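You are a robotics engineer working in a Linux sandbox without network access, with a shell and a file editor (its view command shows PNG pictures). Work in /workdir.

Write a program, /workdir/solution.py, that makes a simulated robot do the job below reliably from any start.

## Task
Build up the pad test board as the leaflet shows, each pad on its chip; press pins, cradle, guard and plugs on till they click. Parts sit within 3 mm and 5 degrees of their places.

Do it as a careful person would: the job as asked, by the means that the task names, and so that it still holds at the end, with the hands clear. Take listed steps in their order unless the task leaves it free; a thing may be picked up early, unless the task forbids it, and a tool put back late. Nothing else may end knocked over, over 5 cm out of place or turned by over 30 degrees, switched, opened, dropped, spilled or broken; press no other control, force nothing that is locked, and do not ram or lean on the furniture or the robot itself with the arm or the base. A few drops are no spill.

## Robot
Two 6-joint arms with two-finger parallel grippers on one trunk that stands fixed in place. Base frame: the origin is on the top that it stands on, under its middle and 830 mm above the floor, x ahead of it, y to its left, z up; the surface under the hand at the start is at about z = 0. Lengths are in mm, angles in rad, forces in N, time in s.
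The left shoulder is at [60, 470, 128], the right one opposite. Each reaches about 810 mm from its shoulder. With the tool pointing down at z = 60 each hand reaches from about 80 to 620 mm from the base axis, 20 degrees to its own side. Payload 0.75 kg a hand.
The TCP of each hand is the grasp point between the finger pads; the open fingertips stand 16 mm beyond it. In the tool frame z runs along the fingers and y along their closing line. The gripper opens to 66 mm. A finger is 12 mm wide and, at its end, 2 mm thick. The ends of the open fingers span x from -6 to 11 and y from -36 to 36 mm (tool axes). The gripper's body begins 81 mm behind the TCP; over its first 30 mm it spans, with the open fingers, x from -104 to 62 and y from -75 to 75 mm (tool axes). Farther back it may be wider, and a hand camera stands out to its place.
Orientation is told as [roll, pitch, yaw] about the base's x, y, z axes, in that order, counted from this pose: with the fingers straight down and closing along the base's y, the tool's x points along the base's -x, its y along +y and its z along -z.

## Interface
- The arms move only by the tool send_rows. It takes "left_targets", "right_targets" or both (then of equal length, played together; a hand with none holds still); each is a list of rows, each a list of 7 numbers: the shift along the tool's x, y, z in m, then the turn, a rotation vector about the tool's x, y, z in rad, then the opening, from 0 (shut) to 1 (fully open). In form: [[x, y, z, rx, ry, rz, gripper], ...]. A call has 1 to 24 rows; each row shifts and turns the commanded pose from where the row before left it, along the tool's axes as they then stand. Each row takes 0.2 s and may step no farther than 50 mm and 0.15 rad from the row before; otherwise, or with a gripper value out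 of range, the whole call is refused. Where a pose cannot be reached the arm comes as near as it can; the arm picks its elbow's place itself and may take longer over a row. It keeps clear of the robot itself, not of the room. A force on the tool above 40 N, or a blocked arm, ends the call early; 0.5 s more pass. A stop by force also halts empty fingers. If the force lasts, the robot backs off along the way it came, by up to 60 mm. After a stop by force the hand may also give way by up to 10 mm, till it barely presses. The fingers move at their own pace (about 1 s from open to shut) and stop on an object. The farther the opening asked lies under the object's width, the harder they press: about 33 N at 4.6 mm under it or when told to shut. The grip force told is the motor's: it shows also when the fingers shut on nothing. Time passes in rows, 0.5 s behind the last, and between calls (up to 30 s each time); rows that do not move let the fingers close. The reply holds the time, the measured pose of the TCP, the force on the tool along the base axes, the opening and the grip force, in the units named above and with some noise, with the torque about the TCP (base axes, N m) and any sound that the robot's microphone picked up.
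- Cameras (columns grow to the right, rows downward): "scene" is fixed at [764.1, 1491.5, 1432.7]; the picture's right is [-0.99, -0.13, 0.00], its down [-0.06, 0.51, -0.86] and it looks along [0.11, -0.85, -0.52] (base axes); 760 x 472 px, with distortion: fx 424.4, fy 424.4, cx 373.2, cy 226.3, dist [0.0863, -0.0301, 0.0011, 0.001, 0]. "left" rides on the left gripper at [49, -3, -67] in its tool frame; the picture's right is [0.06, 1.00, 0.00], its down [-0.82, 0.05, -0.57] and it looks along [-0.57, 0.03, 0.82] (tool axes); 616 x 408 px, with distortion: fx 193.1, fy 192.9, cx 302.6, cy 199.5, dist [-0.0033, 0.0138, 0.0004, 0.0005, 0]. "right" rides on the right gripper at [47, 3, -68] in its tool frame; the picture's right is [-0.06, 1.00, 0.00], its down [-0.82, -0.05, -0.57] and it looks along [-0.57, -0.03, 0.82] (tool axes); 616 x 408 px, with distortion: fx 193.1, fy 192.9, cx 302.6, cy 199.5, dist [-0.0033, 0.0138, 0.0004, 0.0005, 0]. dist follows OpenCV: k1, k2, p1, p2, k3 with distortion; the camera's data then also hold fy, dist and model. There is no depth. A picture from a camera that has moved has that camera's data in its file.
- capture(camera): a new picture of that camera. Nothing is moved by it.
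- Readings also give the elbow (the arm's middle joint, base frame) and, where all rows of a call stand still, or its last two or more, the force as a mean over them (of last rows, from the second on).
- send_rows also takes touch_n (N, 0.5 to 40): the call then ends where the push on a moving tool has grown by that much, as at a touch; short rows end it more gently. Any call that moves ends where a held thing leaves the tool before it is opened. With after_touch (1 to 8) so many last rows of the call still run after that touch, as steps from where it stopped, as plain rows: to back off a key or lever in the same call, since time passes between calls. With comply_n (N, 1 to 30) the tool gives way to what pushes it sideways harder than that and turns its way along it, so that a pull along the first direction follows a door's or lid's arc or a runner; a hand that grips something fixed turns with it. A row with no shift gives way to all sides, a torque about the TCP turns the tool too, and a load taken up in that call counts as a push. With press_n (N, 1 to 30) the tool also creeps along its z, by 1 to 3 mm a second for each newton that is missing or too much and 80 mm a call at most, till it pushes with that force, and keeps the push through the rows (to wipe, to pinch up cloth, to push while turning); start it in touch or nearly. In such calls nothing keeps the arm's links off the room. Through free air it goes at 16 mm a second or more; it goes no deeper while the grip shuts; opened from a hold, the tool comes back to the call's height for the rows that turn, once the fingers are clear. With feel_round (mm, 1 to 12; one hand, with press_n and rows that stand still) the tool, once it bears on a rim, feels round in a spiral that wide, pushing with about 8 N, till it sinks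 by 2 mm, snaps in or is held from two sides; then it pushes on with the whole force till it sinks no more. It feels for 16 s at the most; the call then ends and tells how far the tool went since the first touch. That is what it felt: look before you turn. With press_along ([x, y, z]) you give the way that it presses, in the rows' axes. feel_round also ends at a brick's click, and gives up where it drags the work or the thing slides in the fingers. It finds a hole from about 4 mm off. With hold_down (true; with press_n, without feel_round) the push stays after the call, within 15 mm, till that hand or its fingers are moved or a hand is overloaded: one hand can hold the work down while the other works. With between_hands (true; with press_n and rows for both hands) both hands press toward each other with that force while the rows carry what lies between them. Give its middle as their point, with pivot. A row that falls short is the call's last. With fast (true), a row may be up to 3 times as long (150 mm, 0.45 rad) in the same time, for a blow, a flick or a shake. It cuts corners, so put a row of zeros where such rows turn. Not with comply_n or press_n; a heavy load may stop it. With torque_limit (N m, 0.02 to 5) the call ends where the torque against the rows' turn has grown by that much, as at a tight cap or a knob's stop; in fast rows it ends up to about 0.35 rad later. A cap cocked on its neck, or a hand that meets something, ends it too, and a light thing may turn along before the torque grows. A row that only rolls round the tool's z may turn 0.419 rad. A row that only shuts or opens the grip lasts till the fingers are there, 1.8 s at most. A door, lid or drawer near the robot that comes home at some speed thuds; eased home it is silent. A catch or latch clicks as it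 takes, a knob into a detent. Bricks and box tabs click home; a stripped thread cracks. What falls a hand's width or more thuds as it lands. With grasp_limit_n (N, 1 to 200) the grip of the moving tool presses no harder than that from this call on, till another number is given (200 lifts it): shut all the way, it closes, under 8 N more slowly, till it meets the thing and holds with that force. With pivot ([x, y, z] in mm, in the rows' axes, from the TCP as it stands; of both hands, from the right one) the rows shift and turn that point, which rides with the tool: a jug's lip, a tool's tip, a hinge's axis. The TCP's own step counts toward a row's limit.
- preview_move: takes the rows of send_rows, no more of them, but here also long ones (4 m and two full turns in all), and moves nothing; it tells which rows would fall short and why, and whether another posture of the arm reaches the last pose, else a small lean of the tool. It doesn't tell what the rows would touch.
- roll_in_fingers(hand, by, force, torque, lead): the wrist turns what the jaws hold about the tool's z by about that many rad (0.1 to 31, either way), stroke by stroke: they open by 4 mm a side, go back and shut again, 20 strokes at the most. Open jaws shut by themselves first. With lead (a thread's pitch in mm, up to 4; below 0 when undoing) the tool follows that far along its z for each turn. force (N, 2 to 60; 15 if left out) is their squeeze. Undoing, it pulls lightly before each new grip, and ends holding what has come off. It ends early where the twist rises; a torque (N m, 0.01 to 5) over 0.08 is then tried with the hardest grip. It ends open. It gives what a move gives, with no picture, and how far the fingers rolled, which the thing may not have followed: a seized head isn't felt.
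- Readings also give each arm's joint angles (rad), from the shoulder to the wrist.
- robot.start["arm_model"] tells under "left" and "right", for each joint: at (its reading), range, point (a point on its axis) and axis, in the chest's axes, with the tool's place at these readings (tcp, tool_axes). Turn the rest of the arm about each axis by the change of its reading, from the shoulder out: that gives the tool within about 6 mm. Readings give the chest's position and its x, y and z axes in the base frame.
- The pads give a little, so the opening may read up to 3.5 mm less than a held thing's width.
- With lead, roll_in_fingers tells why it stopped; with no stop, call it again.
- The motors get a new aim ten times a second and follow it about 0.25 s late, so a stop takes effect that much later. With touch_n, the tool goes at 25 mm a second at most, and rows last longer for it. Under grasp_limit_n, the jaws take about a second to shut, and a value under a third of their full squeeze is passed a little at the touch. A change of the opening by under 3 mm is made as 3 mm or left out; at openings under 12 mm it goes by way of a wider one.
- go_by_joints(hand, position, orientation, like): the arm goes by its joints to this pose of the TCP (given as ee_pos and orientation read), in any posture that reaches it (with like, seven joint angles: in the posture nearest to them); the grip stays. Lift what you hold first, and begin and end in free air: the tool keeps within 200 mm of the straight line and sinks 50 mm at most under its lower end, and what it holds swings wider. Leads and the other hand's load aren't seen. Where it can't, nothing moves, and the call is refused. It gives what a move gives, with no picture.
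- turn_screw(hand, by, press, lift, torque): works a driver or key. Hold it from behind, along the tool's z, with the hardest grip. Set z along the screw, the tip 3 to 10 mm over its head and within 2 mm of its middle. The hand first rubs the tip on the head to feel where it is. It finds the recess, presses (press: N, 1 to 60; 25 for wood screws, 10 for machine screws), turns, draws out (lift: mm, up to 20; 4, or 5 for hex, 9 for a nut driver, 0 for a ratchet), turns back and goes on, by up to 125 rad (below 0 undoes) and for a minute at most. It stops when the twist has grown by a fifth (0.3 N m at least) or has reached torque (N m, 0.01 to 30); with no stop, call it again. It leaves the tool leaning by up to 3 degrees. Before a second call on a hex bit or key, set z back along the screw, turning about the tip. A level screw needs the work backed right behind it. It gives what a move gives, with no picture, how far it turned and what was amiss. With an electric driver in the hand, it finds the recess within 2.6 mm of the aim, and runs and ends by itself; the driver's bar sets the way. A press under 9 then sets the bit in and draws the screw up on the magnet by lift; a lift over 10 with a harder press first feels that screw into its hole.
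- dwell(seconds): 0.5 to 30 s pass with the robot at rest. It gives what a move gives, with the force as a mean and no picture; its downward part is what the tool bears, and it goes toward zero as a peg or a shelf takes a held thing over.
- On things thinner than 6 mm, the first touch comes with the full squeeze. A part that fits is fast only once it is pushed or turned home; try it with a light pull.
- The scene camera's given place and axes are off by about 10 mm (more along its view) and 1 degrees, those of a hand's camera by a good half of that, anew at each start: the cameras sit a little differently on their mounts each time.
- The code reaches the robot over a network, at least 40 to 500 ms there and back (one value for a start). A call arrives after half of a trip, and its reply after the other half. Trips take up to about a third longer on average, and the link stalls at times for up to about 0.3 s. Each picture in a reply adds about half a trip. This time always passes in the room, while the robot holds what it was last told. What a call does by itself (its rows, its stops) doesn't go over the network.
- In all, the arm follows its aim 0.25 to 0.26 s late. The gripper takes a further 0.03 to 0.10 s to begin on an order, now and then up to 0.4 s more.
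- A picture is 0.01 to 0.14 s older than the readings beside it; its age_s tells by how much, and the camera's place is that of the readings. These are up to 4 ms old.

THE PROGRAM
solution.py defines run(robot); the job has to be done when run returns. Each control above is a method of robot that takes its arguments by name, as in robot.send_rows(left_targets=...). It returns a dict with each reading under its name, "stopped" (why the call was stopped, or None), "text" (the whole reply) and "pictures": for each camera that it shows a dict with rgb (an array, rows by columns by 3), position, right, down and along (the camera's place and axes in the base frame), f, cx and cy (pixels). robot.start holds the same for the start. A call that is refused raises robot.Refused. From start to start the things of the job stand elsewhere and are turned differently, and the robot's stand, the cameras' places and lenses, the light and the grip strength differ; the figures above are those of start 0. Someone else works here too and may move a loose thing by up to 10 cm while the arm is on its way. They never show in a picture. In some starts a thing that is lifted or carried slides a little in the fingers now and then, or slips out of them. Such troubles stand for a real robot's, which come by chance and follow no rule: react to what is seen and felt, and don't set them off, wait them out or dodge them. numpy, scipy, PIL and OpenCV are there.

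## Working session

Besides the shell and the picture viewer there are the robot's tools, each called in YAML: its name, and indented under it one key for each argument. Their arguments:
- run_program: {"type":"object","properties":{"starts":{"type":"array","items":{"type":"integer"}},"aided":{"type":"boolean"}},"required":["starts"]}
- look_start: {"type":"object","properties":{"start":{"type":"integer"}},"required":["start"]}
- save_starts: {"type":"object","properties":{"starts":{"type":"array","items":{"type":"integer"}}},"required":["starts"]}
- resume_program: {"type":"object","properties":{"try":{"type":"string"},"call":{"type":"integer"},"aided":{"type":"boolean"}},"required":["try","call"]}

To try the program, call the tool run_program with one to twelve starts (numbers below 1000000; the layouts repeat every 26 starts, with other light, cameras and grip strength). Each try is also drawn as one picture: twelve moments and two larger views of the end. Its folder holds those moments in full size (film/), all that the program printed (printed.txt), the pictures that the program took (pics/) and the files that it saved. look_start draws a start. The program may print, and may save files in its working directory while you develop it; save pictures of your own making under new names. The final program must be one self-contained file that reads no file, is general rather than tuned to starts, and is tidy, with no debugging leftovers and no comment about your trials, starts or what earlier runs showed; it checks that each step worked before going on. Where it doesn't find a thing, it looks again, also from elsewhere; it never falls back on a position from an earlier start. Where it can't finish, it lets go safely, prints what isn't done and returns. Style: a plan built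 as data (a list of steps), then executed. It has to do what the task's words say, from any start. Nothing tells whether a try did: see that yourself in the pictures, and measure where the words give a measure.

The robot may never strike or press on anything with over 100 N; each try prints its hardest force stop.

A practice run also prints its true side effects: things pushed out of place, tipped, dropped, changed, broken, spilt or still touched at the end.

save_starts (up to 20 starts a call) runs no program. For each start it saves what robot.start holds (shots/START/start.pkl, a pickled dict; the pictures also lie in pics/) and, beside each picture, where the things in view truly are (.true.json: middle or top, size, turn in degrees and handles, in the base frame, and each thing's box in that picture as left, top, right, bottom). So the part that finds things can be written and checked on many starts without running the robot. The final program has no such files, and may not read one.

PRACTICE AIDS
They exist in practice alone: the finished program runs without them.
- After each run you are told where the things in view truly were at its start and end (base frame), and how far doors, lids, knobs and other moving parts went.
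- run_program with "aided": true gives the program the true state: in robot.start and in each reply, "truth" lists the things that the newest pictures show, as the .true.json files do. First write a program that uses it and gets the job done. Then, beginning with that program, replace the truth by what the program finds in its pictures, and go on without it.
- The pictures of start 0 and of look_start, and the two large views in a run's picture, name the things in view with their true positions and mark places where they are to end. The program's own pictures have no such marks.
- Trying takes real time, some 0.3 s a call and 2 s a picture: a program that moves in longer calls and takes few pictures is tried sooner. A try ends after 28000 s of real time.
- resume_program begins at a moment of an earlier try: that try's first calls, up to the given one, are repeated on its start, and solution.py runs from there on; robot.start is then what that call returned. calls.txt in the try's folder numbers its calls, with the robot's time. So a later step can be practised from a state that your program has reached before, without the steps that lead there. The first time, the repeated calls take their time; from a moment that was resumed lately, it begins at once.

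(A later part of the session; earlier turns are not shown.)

```bash
cd /workdir && cat src/z_plan.py src/n_stock.py
```

```text
# ---------------------------------------------------------------- the plan

# A part's seat is in the board's frame; entry is how far above it the part meets its guides, clicks whether it
# has to be pressed home, host the part that it has to be lined up with.
Part = namedtuple("Part", "kind seat entry clicks host", defaults=[0, False, None])
Step = namedtuple("Step", "what action details", defaults=[()])


def mounting(what, *part):
    return Step(what, mount, [Part(*part)])


PLAN = [
    Step("find the board, the trays and the leaflet", get_bearings),
    Step("make room for the arms", set_leaflet_aside),
    Step("find the parts", take_stock),
    mounting("lay the blue pad on its chip", BLUE_PAD, (-36, 12, 25.6)),
    mounting("lay the pink pad on its chip", PINK_PAD, (0, 12, 27.6)),
    mounting("lay the yellow pad on its chip", YELLOW_PAD, (36, 12, 23.6)),
    mounting("set the heat sink on the pads", SINK, (0, 12, 31.6), 12.4),
    mounting("press the first pin in", PIN, (-66, -6, 22.6), 15, True),
    mounting("press the second pin in", PIN, (66, 30, 22.6), 15, True),
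    mounting("press the third pin in", PIN, (66, -6, 22.6), 15, True),
    mounting("press the fourth pin in", PIN, (-66, 30, 22.6), 15, True),
    mounting("press the cradle on", CRADLE, (0, 12, 49.6), 12, True),
    mounting("lay the first fan in", FAN, (-22, 12, 64.6), 8, False, CRADLE),
    mounting("lay the second fan in", FAN, (22, 12, 64.6), 8, False, CRADLE),
    mounting("press the guard on", GUARD, (0, 12, 72.6), 12, True, CRADLE),
    mounting("press the red plug in", RED_PLUG, (-40, -39, 21.7), 10, True),
    mounting("press the white plug in", WHITE_PLUG, (0, -39, 21.7), 10, True),
    mounting("press the orange plug in", ORANGE_PLUG, (40, -39, 21.7), 10, True),
]
TIDYING = [
    Step("put the leaflet back", put_leaflet_back),
    Step("take the hands away", lambda scene: [park(scene, arm) for arm in scene.arms]),
]
ATTEMPTS = 10


def recover(scene):
    """After a setback: ease off, rise a little, look for what has been moved and lay down what a hand holds."""
    for arm in scene.arms:
        arm.relax()
        if arm.tool[2, 3] < 130:
            arm.follow(at_height(arm.link, np.tile(arm.q, (4, 1)), arm.tool[2, 3] + np.linspace(8, 32, 4)))
    if scene.unsure:
        find_furniture_again(scene)
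    for arm in scene.arms:
        if arm.load:
            check_load(scene, arm)
            put_by(scene, arm)


def carry_out(scene, step):
    """Try a step until it has worked; False if it never did."""
    for attempt in range(ATTEMPTS):
        try:
            if attempt:
                recover(scene)
            step.action(scene, *step.details)
            return True
        except Exception as trouble:
            print(f"{step.what}: {trouble}")
            isinstance(trouble, Setback) or print(traceback.format_exc())  #D
    return False


def run(robot):
    scene = Scene([Arm(robot, name) for name in ("left", "right")])
    undone = list(PLAN)
    while undone and carry_out(scene, undone[0]):
        undone.pop(0)
    undone += [step for step in [Step("lay down what is held", recover)] + TIDYING if not carry_out(scene, step)]
    print("not done: " + "; ".join(step.what for step in undone) if undone else "The board is built up.")


# ---------------------------------------------------------------- taking stock

# The loose parts, those that are plainest to see first.
STOCK = {SINK: 1, CRADLE: 1, GUARD: 1, FAN: 2, BLUE_PAD: 1, YELLOW_PAD: 1, PINK_PAD: 1,
         RED_PLUG: 1, ORANGE_PLUG: 1, PIN: 4, WHITE_PLUG: 1}
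SURE, LIKELY = 0.62, 0.42


def comb(scene, points, distance):
    """Pictures of many places, each taken by the nearer arm."""
    shots = []
    for arm in scene.arms:
        own = [point for point in points if scene.nearest_arm(point) is arm]
        if own:
            make_way(scene, arm)
        while own:
            point = own.pop(norm(np.array(own) - arm.tool[:3, 3], axis=1).argmin())
            shots += look_at(scene, arm, point, distance)
    return shots


def best_shots(shots, point, count=3):
    """The pictures that show a place from nearest and most steeply."""
    def worth(shot):
        line = shot.camera[:3, 3] - point
        framed = shot.shows(shot.project(point + lattice((-25, 25, 3), (-25, 25, 3), (0, 0, 1)))).mean()
        return framed ** 2 * line[2] / norm(line) ** 2.5

    return sorted(shots, key=worth)[-count:]


def look_closely(scene, arm, kind, point):
    make_way(scene, arm)
    shots = look_at(scene, arm, point, 130 + max(kind.size) / 3)
    return shots and shots + look_aside(scene, arm)


def note_parts(scene, shots, centres, reach, kinds):
    """Add the missing parts that the pictures show around some places, with a closer look where in doubt."""
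    plans = [PlanView(shots, centre[:2] - reach, centre[:2] + reach, 2, scene) for centre in centres]
    for kind in kinds:
        missing = STOCK[kind] - len(scene.of(kind))
        if missing <= 0:
            continue
        hints = [each for plan in plans for each in plan.suggest(kind, scene.things, 16, 20)
                 if kind in scene.handled or scene.level(apply(each[1], kind.head), -6) < BOARD.ground]
        hints = distinct(hints, [kind.middle], 20, 2 * missing + (8 if kind.round else 2))
        hints += [(0, where) for where in scene.likely_places(kind)]
        found = []
        for _, where in hints:
            point = apply(where, kind.middle)
            if sum(merit > SURE and not scene.taken(kind, place) for merit, place in found) < missing:
                found += scene.recognise(best_shots(shots, point), kind, point, 6)
                found = distinct(found, [kind.head], 0.8 * kind.width, missing + 4)
        note(kind.name, np.array([merit for merit, _ in found]))  #D
        checked = []
        for merit, where in found:
            point = apply(where, kind.middle)
            if merit < 0.1 or scene.taken(kind, where) or sum(each[0] > SURE for each in checked) >= missing:
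                continue
            if merit < SURE and (close := look_closely(scene, scene.nearest_arm(point), kind, point)):
                checked += scene.recognise(close, kind, point, 10)[:1]
                note(" closer", checked and checked[-1][0])  #D
            else:
                checked.append((merit, where))
            checked = distinct(checked, [kind.head], 0.8 * kind.width, missing + 4)
        for merit, where in checked:
            if merit > LIKELY and len(scene.of(kind)) < STOCK[kind] and not scene.taken(kind, where):
                scene.things.append(Thing(kind, where))
                check_truth(scene.things[-1])  #D


def take_stock(scene, kinds=tuple(STOCK), reach=270):
    """Go over the trays, the board and the top around them, and note where the parts lie."""
    grounds = scene.of(SINK_TRAY, FAN_TRAY, BOARD)
    points = [apply(tray.pose, point) for tray in grounds
              for point in lattice((60 - reach, reach - 60, 4), (80 - reach, reach - 80, 4), (10, 10, 1))
              if tray is not scene.board]
    shots = comb(scene, points + [scene.board.centre], 200)
    if scene.overview:
        scene.calibrate(scene.overview + shots, (3,))
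        scene.overview = []
    note_parts(scene, shots, [ground.centre for ground in grounds], reach, kinds)


def find_furniture_again(scene):
    """Overlook the bench with the empty hands, after the board or a tray has been moved."""
    shots, trays = [], {tray: tray.pose for tray in scene.of(SINK_TRAY, FAN_TRAY)}
    for arm in scene.arms:
        make_way(scene, arm)
        for q in [] if arm.load else [lookout(arm, *place) for place in LOOKOUTS]:
            if scene.route(arm, q) is not None:
                go(scene, arm, q)
                shots.append(arm.look())
    found = [scene.find_again(shots, thing) for thing in (scene.board, *trays)]
    scene.unsure = not all(found)
    if not found[0]:
        raise Setback("the board isn't to be seen")
    if any(norm(to_twist(inverse(before) @ tray.pose) / spread(8, 3)) > 1 for tray, before in trays.items()):
        scene.things = [thing for thing in scene.things if not thing.kind.holds or thing in scene.mounted]
        take_stock(scene)


def find(scene, kind):
    """The loose parts of a kind; where none is known, they are looked for, first where the last one was lost."""
    if not scene.loose(kind) and scene.last_seen is not None:
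        points = scene.last_seen * (1, 1, 0) + lattice((-65, 65, 2), (-65, 65, 2), (15, 15, 1))
        note_parts(scene, comb(scene, [*points, points.mean(0)], 190), [scene.last_seen], 150, [kind])
    scene.last_seen = None
    if not scene.loose(kind):
        take_stock(scene, [kind], scene.rng.uniform(260, 330))
    if not scene.loose(kind):
        scene.misses = []
        raise Setback(f"no {kind.name} is to be seen")
    return scene.loose(kind)
```

```bash
cd /workdir && cat src/o_mount.py
```

```text
# ---------------------------------------------------------------- picking up and setting down

def lose(scene, thing, reason):
    scene.things = [each for each in scene.things if each is not thing]
    scene.last_seen = thing.centre
    raise Setback(f"the {thing.kind.name} {reason}")


def spot_again(scene, shots, thing):
    """The merit and the pose of what the pictures show of a part near its last place."""
    kind = thing.kind
    found = [each for each in scene.recognise(shots, kind, thing.centre, 15, [thing])
             if not scene.taken(kind, each[1], [thing])] or [(0.0, thing.pose)]
    keep(shots, kind, found[0][1])  #D
    note("approach", kind.name, np.array([each[0] for each in found]))  #D
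    near = [each for each in found if each[0] >= 0.7 * found[0][0]]
    return min(near, key=lambda each: norm(apply(each[1], kind.head) - apply(thing.pose, kind.head)))


def approach(scene, thing, move):
    """Bring the open hand to just before a grasp, and look whether the part is there."""
    arm, kind = move.arm, thing.kind
    make_way(scene, arm)
    grasp = arm.link.forward(move.pick)
    back = 35 + max(kind.size) / 4
    for up, behind in ((10, back), (30, back), (50, back), (50, 20), (60, 0), (35, 0)):
        q, reach = arm.link.solve(shift(z=up) @ grasp @ shift(z=-behind))
        if within_reach(q, reach) and scene.room(arm, q, OPEN).min() > 4:
            break
    if arm.width != OPEN:
        arm.grip(OPEN)
    go(scene, arm, q)
    shots = look_aside(scene, arm)
    arm.follow([q])
    shots.append(arm.look())
    scene.unsure |= not scene.see_trays(shots)
    merit, where = spot_again(scene, shots, thing)
    if merit < LIKELY + 0.08 * kind.round and (shots := look_closely(scene, arm, kind, thing.centre)):
        merit, where = max((merit, where), spot_again(scene, shots, thing), key=lambda pair: pair[0])
        go(scene, arm, q)
    if merit < LIKELY - 0.1:
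        lose(scene, thing, "isn't where it was")
    thing.pose = where
    check_truth(thing)  #D


def prepare(scene, things, seat):
    """Go up to whichever of the things is easiest to bring to the seat; gives it and what to do with it."""
    for arm in scene.arms:
        park(scene, arm)
    options = []
    for thing in sorted(things, key=lambda each: min(square_picks(scene, arm, each, each.pose).costs.min() for arm in scene.arms)):
        options.append((thing, choose_move(scene, thing, seat, limit=min((move.cost for _, move in options), default=np.inf))))
    thing, move = min(options, key=lambda pair: pair[1].cost)
    for _ in range(3):
        note("move", thing.kind.name, type(move).__name__, move.arm.name, move.cost, move.goal is seat)  #D
        if np.isinf(move.cost):
            scene.snags = []
            lose(scene, thing, "can't be grasped")
        approach(scene, thing, move)
        planned, move = move, choose_move(scene, thing, seat, move)
        if move.cost < planned.cost + 2 * DETOUR and np.abs(move.pick - planned.pick).max() < 0.55:
            note("then", type(move).__name__, move.cost, move.goal is seat)  #D
            return thing, move
        if move.cost > planned.cost + 2 * DETOUR:
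            move = choose_move(scene, thing, seat)
    raise Setback(f"the {thing.kind.name} doesn't show clearly")


def come_down(scene, thing, arm, q, opening):
    """Set the fingers down at a posture beside a part; gives the tool's pose there."""
    target = arm.link.forward(q)
    arm.grip(opening)
    arm.line(shift(z=min(thing.kind.size[2], 30) / 2 + 20) @ target, 10)
    arm.settle(target, FINGERTIP, across=0.8, tries=14)
    arm.relax()
    left = arm.error(target, FINGERTIP)[2]
    note("at", left, apply(inverse(target) @ arm.tool, FINGERTIP) - FINGERTIP, np.arccos(-target[2, 2]) / DEG, opening, arm.force)  #D
    if left > 4:
        scene.snags.append(apply(target, FINGERTIP))
        back_off(arm, q)
        raise Setback(f"the fingers catch on something beside the {thing.kind.name}")
    return target


def back_off(arm, q):
    """Rise from a grasp that has failed, and prefer other postures from now on."""
    arm.failures.append(q)
    arm.line(shift(z=40) @ arm.tool, 10)


def nudge(scene, thing, push):
    """Push a part along with shut fingers."""
    arm = push.arm
    start = come_down(scene, thing, arm, push.pick, 0)
    for target in between(start, shift(*push.way) @ start, 6):
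        if not arm.creep(target, FINGERTIP, 8, 0.6, 0) or norm(arm.error(target, FINGERTIP)) > 14:
            break
    note("nudged", arm.error(shift(*push.way) @ start, FINGERTIP), arm.force)  #D
    arm.line(shift(*-4 * unit(push.way[:2]), 40) @ arm.tool, 8)
    thing.pose = push.goal


def take(scene, thing, move, seat):
    arm, kind = move.arm, thing.kind
    grasp = come_down(scene, thing, arm, move.pick, move.opening)
    arm.grip(0, grasp_limit_n=kind.squeeze)
    note("shut", arm.opening)  #D
    least, most = kind.width - 4, kind.width + 1.1
    if move.goal is not seat:
        least, most = 1.5 if kind.round else least, most + 2
    if not least < arm.opening < most:
        arm.grip(max(move.opening, arm.opening + 4))
        scene.misses.append(apply(thing.pose, kind.head))
        back_off(arm, move.pick)
        lose(scene, thing, "isn't between the fingers")
    scene.things.remove(thing)
    scene.handled[kind] = inverse(scene.board.pose) @ seat
    arm.load = Thing(kind, shift(*(inverse(arm.tool) @ grasp)[:3, 3] * (1, 0, 1)) @ inverse(move.hold))
    arm.load.seat, arm.load.girth = arm.load.pose, arm.opening
    arm.line(shift(z=20) @ grasp, 5)
    check_load(scene, arm)


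def check_load(scene, arm):
    """Make sure that the hand still has its part."""
    load = arm.load
    if arm.opening < max(load.girth - 4, 1):
        arm.load, scene.last_seen = None, apply(arm.tool, FINGERTIP)
        raise Setback(f"the {load.kind.name} slipped out of the fingers")


def see_load(scene, arm, shots):
    """See how the part lies in the fingers: as it was grasped, unless it has clearly slid."""
    check_load(scene, arm)
    load, kind, views = arm.load, arm.load.kind, [shot.seen_in(shot.tool) for shot in shots]
    near, far = ((spread((2.5, 0.12, 1.5), (0.2, 4, 0.01)), spread((3, 0.12, 4), (0.2, 8, 0.01))) if kind.round else
                 (spread((0.8, 0.3, 0.8), (0.6, 0.4, 0.7)), spread((2.5, 0.3, 5), (1, 3, 1))))
    fit = best_fit(views, kind, [load.seat], near, scene.rng, 2, 6)
    guesses = [load.pose] + [load.seat @ shift(z=-drop) for drop in range(-5 * kind.round, min(kind.size), 5)]
    slid = best_fit(views, kind, guesses, far, scene.rng, 2, 20, max(fit.score, 0.6))
    note("held", fit.score, slid.score, fit.count, to_twist(inverse(load.seat) @ fit.pose) / spread(1, 1), to_twist(inverse(load.seat) @ slid.pose) / spread(1, 1))  #D
    fit = slid if slid.score > fit.score + (0.15 if kind.size[2] > 10 else 0.3) else fit
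    keep(views, load.kind, fit.pose, load.seat)  #D
    load.shows = fit.score > (0.4 if kind.round else 0.3)
    if load.shows:
        load.pose = weigh_depth(arm, fit.pose)
        note("  taken", "SLID" * (fit is slid), to_twist(inverse(load.seat) @ load.pose) / spread(1, 1))  #D


def weigh_depth(arm, seen):
    """The camera tells poorly how far off a small part is: weigh that against the grasp, which counts the less
    the more the two disagree."""
    kind, back = arm.load.kind, inverse(seen)
    point = np.zeros(3) if kind.round else kind.head
    line, slide = unit(apply(back, arm.lens[:3, 3]) - point), point - apply(back @ arm.load.seat, point)
    doubt = np.diag(np.square((0.8, 0.3, 1.5) if kind.round else (0.7, 0.3, 3)))
    blur = 0.02 * np.eye(3) + np.outer(line, line) * np.square(min(800 / kind.width ** 2, 1.4))
    doubt *= max(slide @ np.linalg.solve(doubt + blur, slide) / 4, 1) ** kind.round
    return seen @ shift(*doubt @ np.linalg.solve(doubt + blur, slide) - slide)


def leaving(scene, arm, where, slack, near=None):
    """The best way for the hand to leave its part at a pose, or at one that is as good."""
    load, arm.load = arm.load, None
    best = hold_costs(scene, arm, load.kind, where, [inverse(load.pose)], load.girth + 6, (), slack, near)
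    arm.load = load
    return best.costs[0], arm.link.forward(best.postures[0]) @ load.pose


def placing(scene, arm, where, near=None):
    cost, where = leaving(scene, arm, where, 4, near)
    if np.isinf(cost):
        raise Setback(f"the {arm.load.kind.name} is held awkwardly")
    return where


def release(scene, arm, where):
    """Let go of the part, which now lies at this pose, and draw the hand up and back."""
    thing = Thing(arm.load.kind, where)
    arm.relax()
    arm.grip(arm.opening + 7, grasp_limit_n=200)
    arm.load = None
    scene.things.append(thing)
    arm.line(shift(z=22) @ arm.tool, 5)
    return thing


def set_down(scene, arm, spot):
    """Lay down what the hand holds at a free spot."""
    spot = placing(scene, arm, spot)
    target = spot @ inverse(arm.load.pose)
    go(scene, arm, arm.link.solve(shift(z=15) @ target)[0])
    check_load(scene, arm)
    arm.settle(shift(z=4) @ target, FINGERTIP, across=2, tries=3)
    arm.lower(target, FINGERTIP, 9, -1)
    check_load(scene, arm)
    release(scene, arm, spot)


def put_by(scene, arm):
    """Lay down what the hand holds at the best free spot, if need be just as it hangs."""
    kind = arm.load.kind
    hanging = pose(DOWNWARD) @ arm.load.pose
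    hanging = shift(*-apply(hanging, kind.middle)[:2], -min(apply(hanging, kind.skin)[:, 2].min(), -FINGERTIP[2])) @ hanging
    for attitude in (kind.rests[0], hanging):
        spots = [spot @ inverse(kind.rests[0]) @ attitude for spot in free_spots(scene, arm.load)[:80]]
        costs = [leaving(scene, arm, spot, 2)[0] + norm(spot[:3, 3] - scene.board.centre) / 200 for spot in spots]
        if np.isfinite(costs).any():
            return set_down(scene, arm, spots[np.argmin(costs)])
    raise Setback(f"there is no free spot for the {kind.name}")


# ---------------------------------------------------------------- mounting parts

# Where to try a part when it doesn't go in, in mm along and across the camera's view from where its place seems to be.
TRIALS = sorted(((1.4 * along + 0.7 * (across % 2), 1.2 * across) for along in range(-4, 5) for across in range(-2, 3)),
                key=lambda offset: np.hypot(offset[0] / 1.6, offset[1]))[:17]


def see_board(scene, arm, shots):
    """Note where the pictures put the board with all that is mounted on it; True if they show it."""
    for shot in scene.screen(shots, scene.board, *scene.mounted):
        shot.blockers += [(arm.load.kind.shape, shot.tool @ arm.load.pose)] if arm.load else []
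    fit = best_fit(shots, scene.assembly, [scene.board.pose], spread(2, 0.6), scene.rng, 2, 8, 0.55)
    note("board", fit.score, fit.count, to_twist(inverse(scene.board.pose) @ fit.pose) / spread(1, 1))  #D
    if fit.score > 0.42 and fit.count > 60:
        scene.place_board(fit.pose)
    return fit.score > 0.42


def see_seat(scene, arm, part, seat, shots):
    """The pose of a seat, given in the board's frame, by the pictures."""
    if not see_board(scene, arm, shots):
        scene.unsure = True
        raise Setback("the board isn't where it was")
    for host in scene.of(part.host):
        fit = fit_shape(shots, host.kind.shape, host.pose, spread(0.6, 0.4), (2.5, 2, 1.5))
        note("host", fit.score, fit.count, to_twist(inverse(host.pose) @ fit.pose) / spread(1, 1))  #D
        return fit.pose @ inverse(host.seat) @ seat
    return scene.board.pose @ seat


def level_axes(tool):
    """Level axes ahead of the hand's camera and along the fingers' closing line, and the upright one."""
    across = unit(tool[:3, 1] * (1, 1, 0))
    return np.c_[np.cross(across, UP), across, UP]


def seat_for(scene, part, where):
    """The part's seat in the board's frame, turned as nearly like that pose as it may be."""
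    yaw = heading(inverse(scene.board.pose) @ where)
    return flat(*part.seat, yaw if part.kind.round else np.round(yaw / (np.pi / 2)) * np.pi / 2)


def hover_over(scene, arm, part):
    """Bring the held part over its seat and see how both lie; gives the pose that the part is to take."""
    def hover():
        return arm.link.solve(shift(z=part.entry + 18) @ place @ inverse(arm.load.pose))[0]

    place = placing(scene, arm, scene.board.pose @ shift(*part.seat))
    for _ in range(3):
        go(scene, arm, at_height(arm.link, hover(), arm.link.forward(hover())[2, 3] + 20))
        shots = look_aside(scene, arm, 30 + part.kind.width / 2) or [arm.look()]
        see_load(scene, arm, shots)
        place = placing(scene, arm, place, hover())
        go(scene, arm, hover())
        shots.append(arm.look())
        see_load(scene, arm, shots)
        place = placing(scene, arm, see_seat(scene, arm, part, seat_for(scene, part, place), shots), arm.q)
        if np.abs(hover() - arm.q).max() < 0.3:
            return place
    raise Setback(f"the {part.kind.name} is held awkwardly")


def line_up(scene, arm, part, place, above, across):
    """Hold the part still, that far above its guides and within across mm of its line."""
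    start, point = shift(z=part.entry + above) @ place @ inverse(arm.load.pose), arm.load.pose[:3, 3]
    arm.settle(start, point, part.kind.size[0] / 2, across, 14)
    note("over", arm.error(start, point))  #D
    check_load(scene, arm)
    if norm(arm.error(start, point)[:2]) > 2.5 or arm.error(start, point)[2] > 5:
        raise Setback(f"the {part.kind.name} can't be held over its place")


def guide_in(scene, arm, part, place, offsets):
    """Try the part at these offsets from its place; gives where it went in, or None."""
    for offset in offsets:
        trial = shift(*level_axes(arm.tool)[:, :2] @ offset) @ place
        line_up(scene, arm, part, trial, 5, 1)
        line_up(scene, arm, part, trial, 1.3, 0.35)
        target, point = trial @ inverse(arm.load.pose), arm.load.pose[:3, 3]
        left = part.entry and arm.lower(target, point, 11, -0.5, part.kind.size[0] / 2)
        note("in", np.array(offset), left, arm.error(target, point))  #D
        if not part.entry or left < part.entry - 3.5:
            return trial
        arm.relax()
        check_load(scene, arm)
        arm.line(shift(z=part.entry + 9) @ target, 5)


def push_home(arm, part, target, point):
    """Push down firmly till the part clicks; gives the height that is left."""
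    clicks = arm.clicks
    for _ in range(3):
        left = arm.lower(target, point, 37, -6, part.kind.size[0] / 2, 1.0)
        note("pushed", left, arm.clicks - clicks, arm.force, arm.error(target, point))  #D
        arm.relax()
        if arm.clicks > clicks:
            break
    return left


def put_in(scene, arm, part):
    """Bring the held part over its seat, guide it in, push it home if it is to click, and let go."""
    clicks = arm.clicks
    for offsets in (TRIALS[:1], TRIALS[:3], TRIALS[:7], TRIALS):
        if (place := guide_in(scene, arm, part, hover_over(scene, arm, part), offsets)) is not None:
            if part.clicks and arm.clicks == clicks:
                push_home(arm, part, place @ inverse(arm.load.pose), arm.load.pose[:3, 3])
            return release(scene, arm, place)
        if len(offsets) > 1 and not arm.load.shows:
            break
    raise Setback(f"the {part.kind.name} doesn't go in")


def press_on(scene, arm, part, thing):
    """Press a part that stands in its guides home with the fingertips; gives the height that is left."""
    kind, holds = thing.kind, presses(thing.kind.size[2])
    home = flat(*thing.pose[:2, 3], apply(scene.board.pose, part.seat)[2], heading(thing.pose))
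    opening = 0 if kind.round else kind.width - 10
    picks = hold_costs(scene, arm, kind, home, [hold.pose for hold in holds], opening, [thing], 4)
    move = cheapest(arm, picks, [hold.cost for hold in holds], home)
    if np.isinf(move.cost):
        return np.inf
    target = arm.link.forward(move.pick)
    go(scene, arm, arm.link.solve(shift(z=part.entry + 22) @ target)[0])
    arm.grip(opening)
    arm.settle(shift(z=part.entry + 2) @ target, FINGERTIP, across=0.8)
    arm.lower(target, FINGERTIP, 11, 2)
    left = push_home(arm, part, target, FINGERTIP)
    arm.line(shift(z=35) @ arm.tool, 8)
    return left


def see_mounted(scene, arm, part, thing):
    """Draw the hand back and see how the part lies; gives how far it is off its seat, sideways (mm) and in all
    as a share of what may be."""
    for step in (shift(z=25) @ arm.tool @ shift(z=-25), shift(z=25) @ arm.tool):
        q, reach = arm.link.solve(step)
        if within_reach(q, reach) and scene.room(arm, q, OPEN).min() > 3:
            arm.follow([q])
            break
    arm.grip(OPEN)
    shots, seat = [arm.look()] + look_aside(scene, arm), seat_for(scene, part, thing.pose)
    scene.unsure |= not see_board(scene, arm, shots)
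    seat, raised = scene.board.pose @ seat, 1.5 if part.entry else 0.05
    sigma = spread((1.5, 1.5, raised), (raised, raised, 0.01 if thing.kind.round else 2))
    fit = best_fit(scene.screen(shots, thing), thing.kind, [seat], sigma, scene.rng, 3, 10, 0.6)
    keep(shots, thing.kind, fit.pose)  #D
    note("mounted", fit.score, likeness(shots, thing.kind, fit.pose), fit.count, to_twist(inverse(seat) @ fit.pose) / spread(1, 1))  #D
    if fit.score * likeness(shots, thing.kind, fit.pose) < 0.3:
        return np.inf, np.inf
    thing.pose, error = fit.pose, to_twist(inverse(seat) @ fit.pose)
    return norm(error[:2]), max(norm(error[:2]) / 2.2, np.abs(error / spread(2.5, (5, 5, 3.5))).max())


def fetch(scene, part):
    """Get a part into a hand so that it can be mounted, if need be by way of another spot; gives the arm."""
    for _ in range(5):
        seat = scene.board.pose @ shift(*part.seat)
        thing, move = prepare(scene, find(scene, part.kind), seat)
        if isinstance(move, Push):
            nudge(scene, thing, move)
            continue
        take(scene, thing, move, seat)
        if move.goal is seat:
            return move.arm
        set_down(scene, move.arm, move.goal)
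    raise Setback(f"the {part.kind.name} can't be brought to its place")


def mount(scene, part):
    """Fetch a part, mount it on the board and make sure that it sits there."""
    arm = fetch(scene, part)
    clicks = arm.clicks
    thing = put_in(scene, arm, part)
    sideways, misfit = see_mounted(scene, arm, part, thing)
    seated = misfit < 1
    if part.clicks and arm.clicks == clicks:
        seated = sideways < 3.5 and press_on(scene, arm, part, thing) < 1 and sideways < 2
    if not seated and arm.clicks == clicks:
        raise Setback(f"the {part.kind.name} doesn't sit right")
    scene.add_mounted(thing, shift(*part.seat))
```

```bash
cd /workdir && cat src/k_grasp.py src/l_moves.py
```

```text
# ---------------------------------------------------------------- choosing grasps

Move = namedtuple("Move", "cost arm hold opening pick goal")
Push = namedtuple("Push", "cost arm pick way goal")
Picks = namedtuple("Picks", "costs postures openings holds")
HOPELESS, DETOUR = 100.0, 3.0


def upright(kind, where):
    """The same pose, with a lying rod rolled so that its y axis is level."""
    return along(where[:3, 3], where[:3, 2]) if is_lying(kind, where) else where


def symmetries(kind, where):
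    """The poses in which a thing is the same to a hand whose fingers close level."""
    return upright(kind, where) @ (kind.turns[::36] if is_lying(kind, where) else kind.turns)


def tool_costs(bench, arm, tools, openings, but, slack=2, near=None):
    """The costs and joint angles of coming down to tool poses; beyond HOPELESS, they tell how far from possible.

    slack is how far the hand may seem to cut into things; near is a posture to stay close to."""
    q, reach = arm.link.solve(tools)
    inside = np.minimum(q - LOWEST, HIGHEST - q)
    inside[:, 3:] = np.minimum(inside, HIGHEST - np.abs(arm.link.solve(shift(z=40) @ tools)[0]))[:, 3:]
    cost = (np.square(ramp(inside, 0.3, 0)).sum(1) + ramp(reach, 560, REACH)
            + 0.1 * np.square(q[:, 3]) + 0.02 * np.square(q[:, 5]) + (1 + tools[:, 2, 2]))
    cost += 0 if near is None else 2 * ramp(np.abs(q - near).max(1), 0.2, 0.6)
    cost += sum(2 * ramp(np.abs(q - failure).max(1), 0.25, 0.1) for failure in arm.failures)
    excess = np.max([(reach - REACH) / 3, -50 * inside.min(1), 50 * (tools[:, 2, 2] + 0.55 - 0.05 * slack)], 0)
    reached = excess < 0
    if reached.any():
        tip = np.median(tools[reached] @ np.r_[FINGERTIP, 1], 0)[:3]
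        wary = min(1.5 * sum(norm(tip - snag) < 25 for snag in bench.snags), 4)
        room = np.minimum(*(bench.room(arm, each, np.broadcast_to(openings, len(q))[reached], but, wary) for each in (
            q[reached], at_height(arm.link, q[reached], tools[reached, 2, 3] + 20))))
        room[:, 0] += 2.5
        cost[reached] += 18 * np.square(ramp(room, 3, -6)).sum(1)
        excess[reached] = -slack - room.min(1)
    return np.where(excess > 0, HOPELESS + excess, cost), q


def hold_costs(bench, arm, kind, where, holds, opening, but, slack=2, near=None):
    """For each hold of a thing at this pose: the best way for the hand to be there with that opening."""
    tools = symmetries(kind, where) @ np.array(holds)[:, None]
    costs, q = tool_costs(bench, arm, tools.reshape(-1, 4, 4), opening, but, slack, near)
    costs = np.where(costs < HOPELESS, costs, np.inf).reshape(tools.shape[:2])
    best = np.arange(len(costs)), costs.argmin(1)
    return Picks(costs[best], q.reshape(*costs.shape, 6)[best], np.full(len(holds), opening), np.array(holds))


def square_picks(bench, arm, thing, where, near=None):
    """For each of a part's holds the best way to take it, with less room beside the fingers where need be."""
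    kind, options = thing.kind, []
    holds, tight = np.array([hold.pose for hold in kind.holds]), 1 if kind.round else 2
    for left, right, cost in ((6, 6, 0), (3, 3, 0.6), (tight, 6, 1.1), (6, tight, 1.1)):
        if not options or min(option.costs.min() for option in options) > cost + 0.8:
            opening = min(kind.width + left + right, OPEN)
            picks = hold_costs(bench, arm, kind, where, holds @ shift(y=(right - left) / 2), opening, [thing], near=near)
            options.append(Picks(picks.costs + cost + [hold.cost for hold in kind.holds], *picks[1:3], holds))
    best = np.argmin([option.costs for option in options], 0), np.arange(len(holds))
    return Picks(*(np.array(column)[best] for column in zip(*options)))


def straddle(kind, where, tools, margins):
    """Tool poses, moved along their closing lines, and openings that leave these two margins beside a part."""
    rim = apply(where, kind.shape.edges(apply(inverse(where), 5000 * UP))[0])
    rim = np.vstack([rim[rim[:, 2] > rim[:, 2].min() + depth - 1] - depth * UP for depth in (0, 6, 12)])
    x, y, z = np.moveaxis((rim - tools[:, None, :3, 3]) @ tools[:, :3, :3] - FINGERTIP, -1, 0)
    passed = (z < 1) & (x > 0.36 * z - 7) & (x < 7 - 0.2 * z)
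    low, high = np.where(passed, y, 99).min(1) - margins[:, 0], np.where(passed, y, -99).max(1) + margins[:, 1]
    tools[:, :3, 3] += tools[:, :3, 1] * (low + high)[:, None] / 2
    return tools, high - low


def askew_picks(bench, arm, thing, where, near=None):
    """Ways to take a part that lies too far off or too near a wall: the hand comes turned, rolled or off the
    middle, and the part turns into the fingers as they shut."""
    kind, rng = thing.kind, np.random.default_rng(0)
    places, square = symmetries(kind, where), np.array([hold.pose for hold in kind.holds])
    # Each way is a shift along the part, one along the fingers, a turn, a roll and the margins beside the part.
    low, high, usual, scale = np.transpose(
        [(-17, 5, 0, 8), (-1.5, 1, 0, 1), (-0.8, 0.8, 0, 0.26), (-0.55, 0.55, 0, 0.2)] + 2 * [(0, 6, 6, 4)]
        if kind.round else
        [(10 - kind.size[0] / 2, kind.size[0] / 2 - 10, 0, 20), (-2, 3, 0, 2), (-0.6, 0.6, 0, 0.2), (-0.18, 0.18, 0, 0.08)]
        + 2 * [(2, 6, 6, 3)])
    ways, seeds = np.tile(usual, (1600, 1)), rng.integers((len(places), len(square)), size=(1600, 2))
    for share in (0.3, 0.15, 0.08, 0.04):
        if len(ways) < 100:
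            ways, seeds = np.tile(ways, (12, 1)), np.tile(seeds, (12, 1))
        ways[40:] = np.clip(ways[40:] + rng.normal(size=ways[40:].shape) * share * (high - low), low, high)
        holds = square[seeds[:, 1]]
        holds[:, 2 * kind.round, 3] += ways[:, 0]
        holds[:, :3, 3] += holds[:, :3, 2] * ways[:, 1:2]
        tools = places[seeds[:, 0]] @ holds
        skew = (Rotation.from_rotvec(ways[:, 2:3] * UP)
                * Rotation.from_rotvec(ways[:, 3:4] * np.cross(tools[:, :3, 1], UP))).as_matrix()
        lever = tools[:, :3, :3] @ (FINGERTIP - 3.5 * UP)
        tools[:, :3, 3] += lever - np.einsum("nij,nj->ni", skew, lever)
        tools[:, :3, :3] = skew @ tools[:, :3, :3]
        tools, openings = straddle(kind, where, tools, ways[:, 4:])
        costs, q = tool_costs(bench, arm, tools, np.clip(openings, 0, OPEN), [thing], near=near)
        misfit = np.abs(openings - OPEN / 2 - 4) - OPEN / 2 + 4
        costs = np.where(misfit > 0, np.maximum(costs, HOPELESS) + misfit, costs)
        costs += np.square((ways - usual) / scale).sum(1) * np.where(costs < HOPELESS, 1, 0.1)
        best = np.argsort(costs)[:40]
        ways, seeds = ways[best], seeds[best]
    best = best[np.unique(seeds, axis=0, return_index=True)[1]]
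    return Picks(np.where(costs < HOPELESS, costs, np.inf)[best], q[best], openings[best], holds[best])


def place_costs(bench, arm, thing, where, holds, wanted):
    costs = np.full(len(holds), np.inf)
    if np.any(wanted):
        costs[wanted] = hold_costs(bench, arm, thing.kind, where, holds[wanted], thing.kind.width + 6, [thing]).costs
    return costs


def cheapest(arm, picks, further, goal):
    total = picks.costs + further
    k = total.argmin()
    return Move(total[k], arm, picks.holds[k], picks.openings[k], picks.postures[k], goal)


def free_spots(scene, thing):
    """Poses in which a thing could lie well clear of all others."""
    kind = thing.kind
    points = np.c_[scene.rng.uniform((60, -420), (760, 420), (4000, 2)), np.zeros(4000)]
    around = points[:, None] + lattice((-1, 1, 3), (-1, 1, 3), (0, 0, 1)) * (max(kind.size) / 2 + 12)
    levels = scene.level(around)
    good = (np.ptp(levels, axis=1) == 0) & (norm(points[:, :2] - scene.board.pose[:2, 3], axis=1) < 330)
    good &= scene.on_top(around).all(1)
    for other in scene.things:
        if other is not thing:
            good &= gaps(other.kind.solids, other.pose, around, np.zeros(9)) > 22
    return [flat(*point[:2], level, scene.rng.uniform(-np.pi, np.pi)) @ kind.rests[0]
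            for point, level in zip(points[good], levels[good, 0])]


def pushed(thing, point, way):
    """Where a thing comes to lie when a point of it is pushed along a level way."""
    where, gyration = thing.pose, norm(thing.kind.size) / 3.8
    for share in np.arange(10) / 10:
        centre = apply(where, thing.kind.middle)
        lever = np.cross(UP, point + share * way - centre) / gyration
        slide = np.linalg.solve(np.eye(3) + np.outer(lever, lever), way / 10)
        where = shift(*centre + slide) @ turn("z", lever @ slide / gyration) @ shift(*-centre) @ where
    return where


def pushing_posture(scene, arm, thing, point, way, near):
    """The cost and joint angles of the best way to set shut fingers before a point that is to be pushed."""
    tools = random_attitudes(scene.rng, 500, (-55, 55), 25)
    tools = tools[tools[:, :3, 2] @ unit(way) > -0.3]
    tools[:, :3, 3] = point - 12 * unit(way) - tools[:, :3, :3] @ FINGERTIP
    tools[:, 2, 3] += np.abs(tools[:, 2, :2]) @ (5, 2)
    costs, q = tool_costs(scene, arm, tools, 0, (), 0, near)
    for share in (0.5, 1):
        further = tool_costs(scene, arm, shift(*share * (way + 9 * unit(way))) @ tools, 0, [thing], 0)[0]
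        costs = np.maximum(costs, further)
    return costs.min(), q[costs.argmin()]


def choose_push(scene, thing, arms, near):
    """The push with shut fingers that leaves a part easiest to grasp."""
    def clearance(where):
        points = apply(where, thing.kind.skin)
        return np.array([(points[:, 2] - scene.level(points)).min()] + [
            gaps(other.kind.solids, other.pose, points[None], 0 * points[:, 0])[0]
            for other in scene.things if other is not thing])

    best, skin = Push(np.inf, arms[0], None, None, None), apply(thing.pose, thing.kind.skin)
    sideways = upright(thing.kind, thing.pose)[:2, 1]
    for quarter, place, length in itertools.product(range(4), (0.08, 0.5, 0.92), (25, 45, 70)):
        frame = flat(0, 0, 0, np.arctan2(sideways[1], sideways[0]) + quarter * np.pi / 2)
        x, y, z = apply(inverse(frame), skin).T
        across = y.min() + place * np.ptp(y)
        point, way = apply(frame, (x[np.abs(y - across) < 7].min(), across, 0)), length * frame[:3, 0]
        point[2] = scene.level(point + np.outer(np.linspace(-0.6, 1, 9), way)).max() + 2.5
        goal = pushed(thing, point, way)
        if (z[np.abs(y - across) < 7].max() < point[2] + 4 or goal[:2, 1] @ thing.pose[:2, 1] < 0.5
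                or (clearance(goal) < np.minimum(clearance(thing.pose), 2) - 2).any()):
            continue
        centre = apply(goal, thing.kind.middle)
        venture = 0.1 * norm(centre - thing.centre) * (not scene.on_top(centre))
        for arm in arms:
            cost, q = pushing_posture(scene, arm, thing, point, way, near)
            cost += venture + DETOUR
            if cost < min(best.cost, HOPELESS):
                cost += min(askew_picks(scene, each, thing, goal).costs.min() for each in scene.arms) + DETOUR
                best = min(best, Push(cost, arm, q, way + 9 * unit(way), goal), key=lambda push: push.cost)
    return best


def choose_move(scene, thing, seat, planned=None, limit=np.inf):
    """The best way to bring a thing to its seat, or else to a spot from where that is easy.

    Ways that cost more than limit are of no interest."""
    arms, near = ([planned.arm], planned.pick) if planned else (scene.arms, None)
    picks = {arm: square_picks(scene, arm, thing, thing.pose, near) for arm in arms}
    final = np.array([hold.final for hold in thing.kind.holds])
    seats = {arm: final + place_costs(scene, arm, thing, seat, picks[arms[0]].holds, np.isfinite(final))
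             for arm in scene.arms}
    best = min((cheapest(arm, picks[arm], seats[arm], seat) for arm in arms), key=lambda move: move.cost)
    if min(best.cost, limit) > 2 * DETOUR and min(picks[arm].costs.min() for arm in arms) > DETOUR:
        for arm in arms:
            picks[arm] = Picks(*map(np.concatenate, zip(picks[arm], askew_picks(scene, arm, thing, thing.pose, near))))
    easiest = min(picks[arm].costs.min() for arm in arms)
    spots = [planned.goal] if isinstance(planned, Move) and planned.goal is not seat else []
    for count, spot in enumerate(spots + free_spots(scene, thing) if easiest + 2 * DETOUR < best.cost else []):
        if min(best.cost, limit) < easiest + DETOUR + 0.7 + count / 30:
            break
        onward = min((square_picks(scene, arm, thing, spot).costs + seats[arm]).min() for arm in scene.arms)
        for arm in arms if onward / 2 + DETOUR + easiest < best.cost else []:
            places = place_costs(scene, arm, thing, spot, picks[arm].holds, np.isfinite(picks[arm].costs))
            best = min(best, cheapest(arm, picks[arm], places + onward / 2 + DETOUR, spot), key=lambda move: move.cost)
    if min(best.cost, limit) > 4 * DETOUR and easiest > 2 * DETOUR:
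        return min(best, choose_push(scene, thing, arms, near), key=lambda move: move.cost)
    return best


# ---------------------------------------------------------------- moving and looking

# Where a hand overlooks the bench: azimuth toward the middle, distance from the shoulder, height, lean and roll.
LOOKOUTS = [(-5, 300, 320, 5, 20), (40, 270, 330, 0, -30), (90, 250, 330, 0, -20), (72, 440, 310, 5, 30),
            (58, 500, 310, 20, -10), (40, 440, 310, 5, -40), (35, 570, 310, 35, 0), (18, 480, 310, 15, 40),
            (10, 570, 310, 35, -10), (-5, 450, 310, 10, -30)]
OUTER_LOOKOUTS = [(-5, 450, 310, 10, -30), (-40, 430, 320, 10, 0), (-65, 330, 340, 0, 30), (-95, 330, 340, 0, 0)]


def lookout(arm, azimuth, distance, height, lean, roll):
    side = arm.link.side
    above = shift(*arm.told.stand[:2, 3]) @ turn("z", side * azimuth * DEG) @ shift(distance, 0, height)
    return arm.link.solve(above @ turn("y", -lean * DEG) @ turn("z", side * roll * DEG) @ pose(DOWNWARD))[0]


def sweep(arm, q):
    """Swing to a posture at its height, above everything on the bench."""
    way = np.linspace(arm.q, q, int(np.abs(q - arm.q).max() / 0.1) + 3)[1:]
    if not arm.follow(at_height(arm.link, way, arm.link.forward(q)[2, 3])):
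        raise Setback(f"the {arm.name} arm met something")


def go(scene, arm, q, but=()):
    """Take an arm, with what it holds, to a posture along a free way."""
    way = scene.route(arm, q, but)
    if way is None:
        raise Setback(f"the {arm.name} arm has no free way")
    if not arm.follow(way):
        raise Setback(f"the {arm.name} arm was stopped: {arm.reply['stopped']}")


def park(scene, arm):
    home = lookout(arm, *LOOKOUTS[0])
    if np.abs(arm.q - home).max() > 0.15:
        go(scene, arm, home)


def make_way(scene, arm):
    park(scene, scene.other(arm))


def look_at(scene, arm, point, distance, but=(), anyhow=False):
    """A picture of a point, from steeply above and near to where the arm is unless anyhow is set."""
    for extra, lean in ((0, 30), (0, 50), (60, 60), (140, 65)):
        q, steepness = scene.views(arm, point, distance + extra, scene.rng, lean + 20 * anyhow, but)
        for k in np.argsort(0.1 * np.abs(q - arm.q).max(1) - steepness if not anyhow else 0 * steepness)[:3]:
            if scene.route(arm, q[k]) is not None:
                go(scene, arm, q[k])
                return [arm.look()]
    return []


def look_aside(scene, arm, by=45):
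    """A picture from beside the place where the arm is."""
    for step in ((0, by, 0), (0, -by, 0), (by, 0, -10), (-by, 0, -10), (0, by, -30), (0, -by, -30)):
        q, reach = arm.link.solve(arm.tool @ shift(*step))
        if within_reach(q, reach) and np.abs(q - arm.q).max() < 0.6 and scene.room(arm, q, arm.opening).min() > 8:
            arm.follow([q])
            return [arm.look()]
    return []
```

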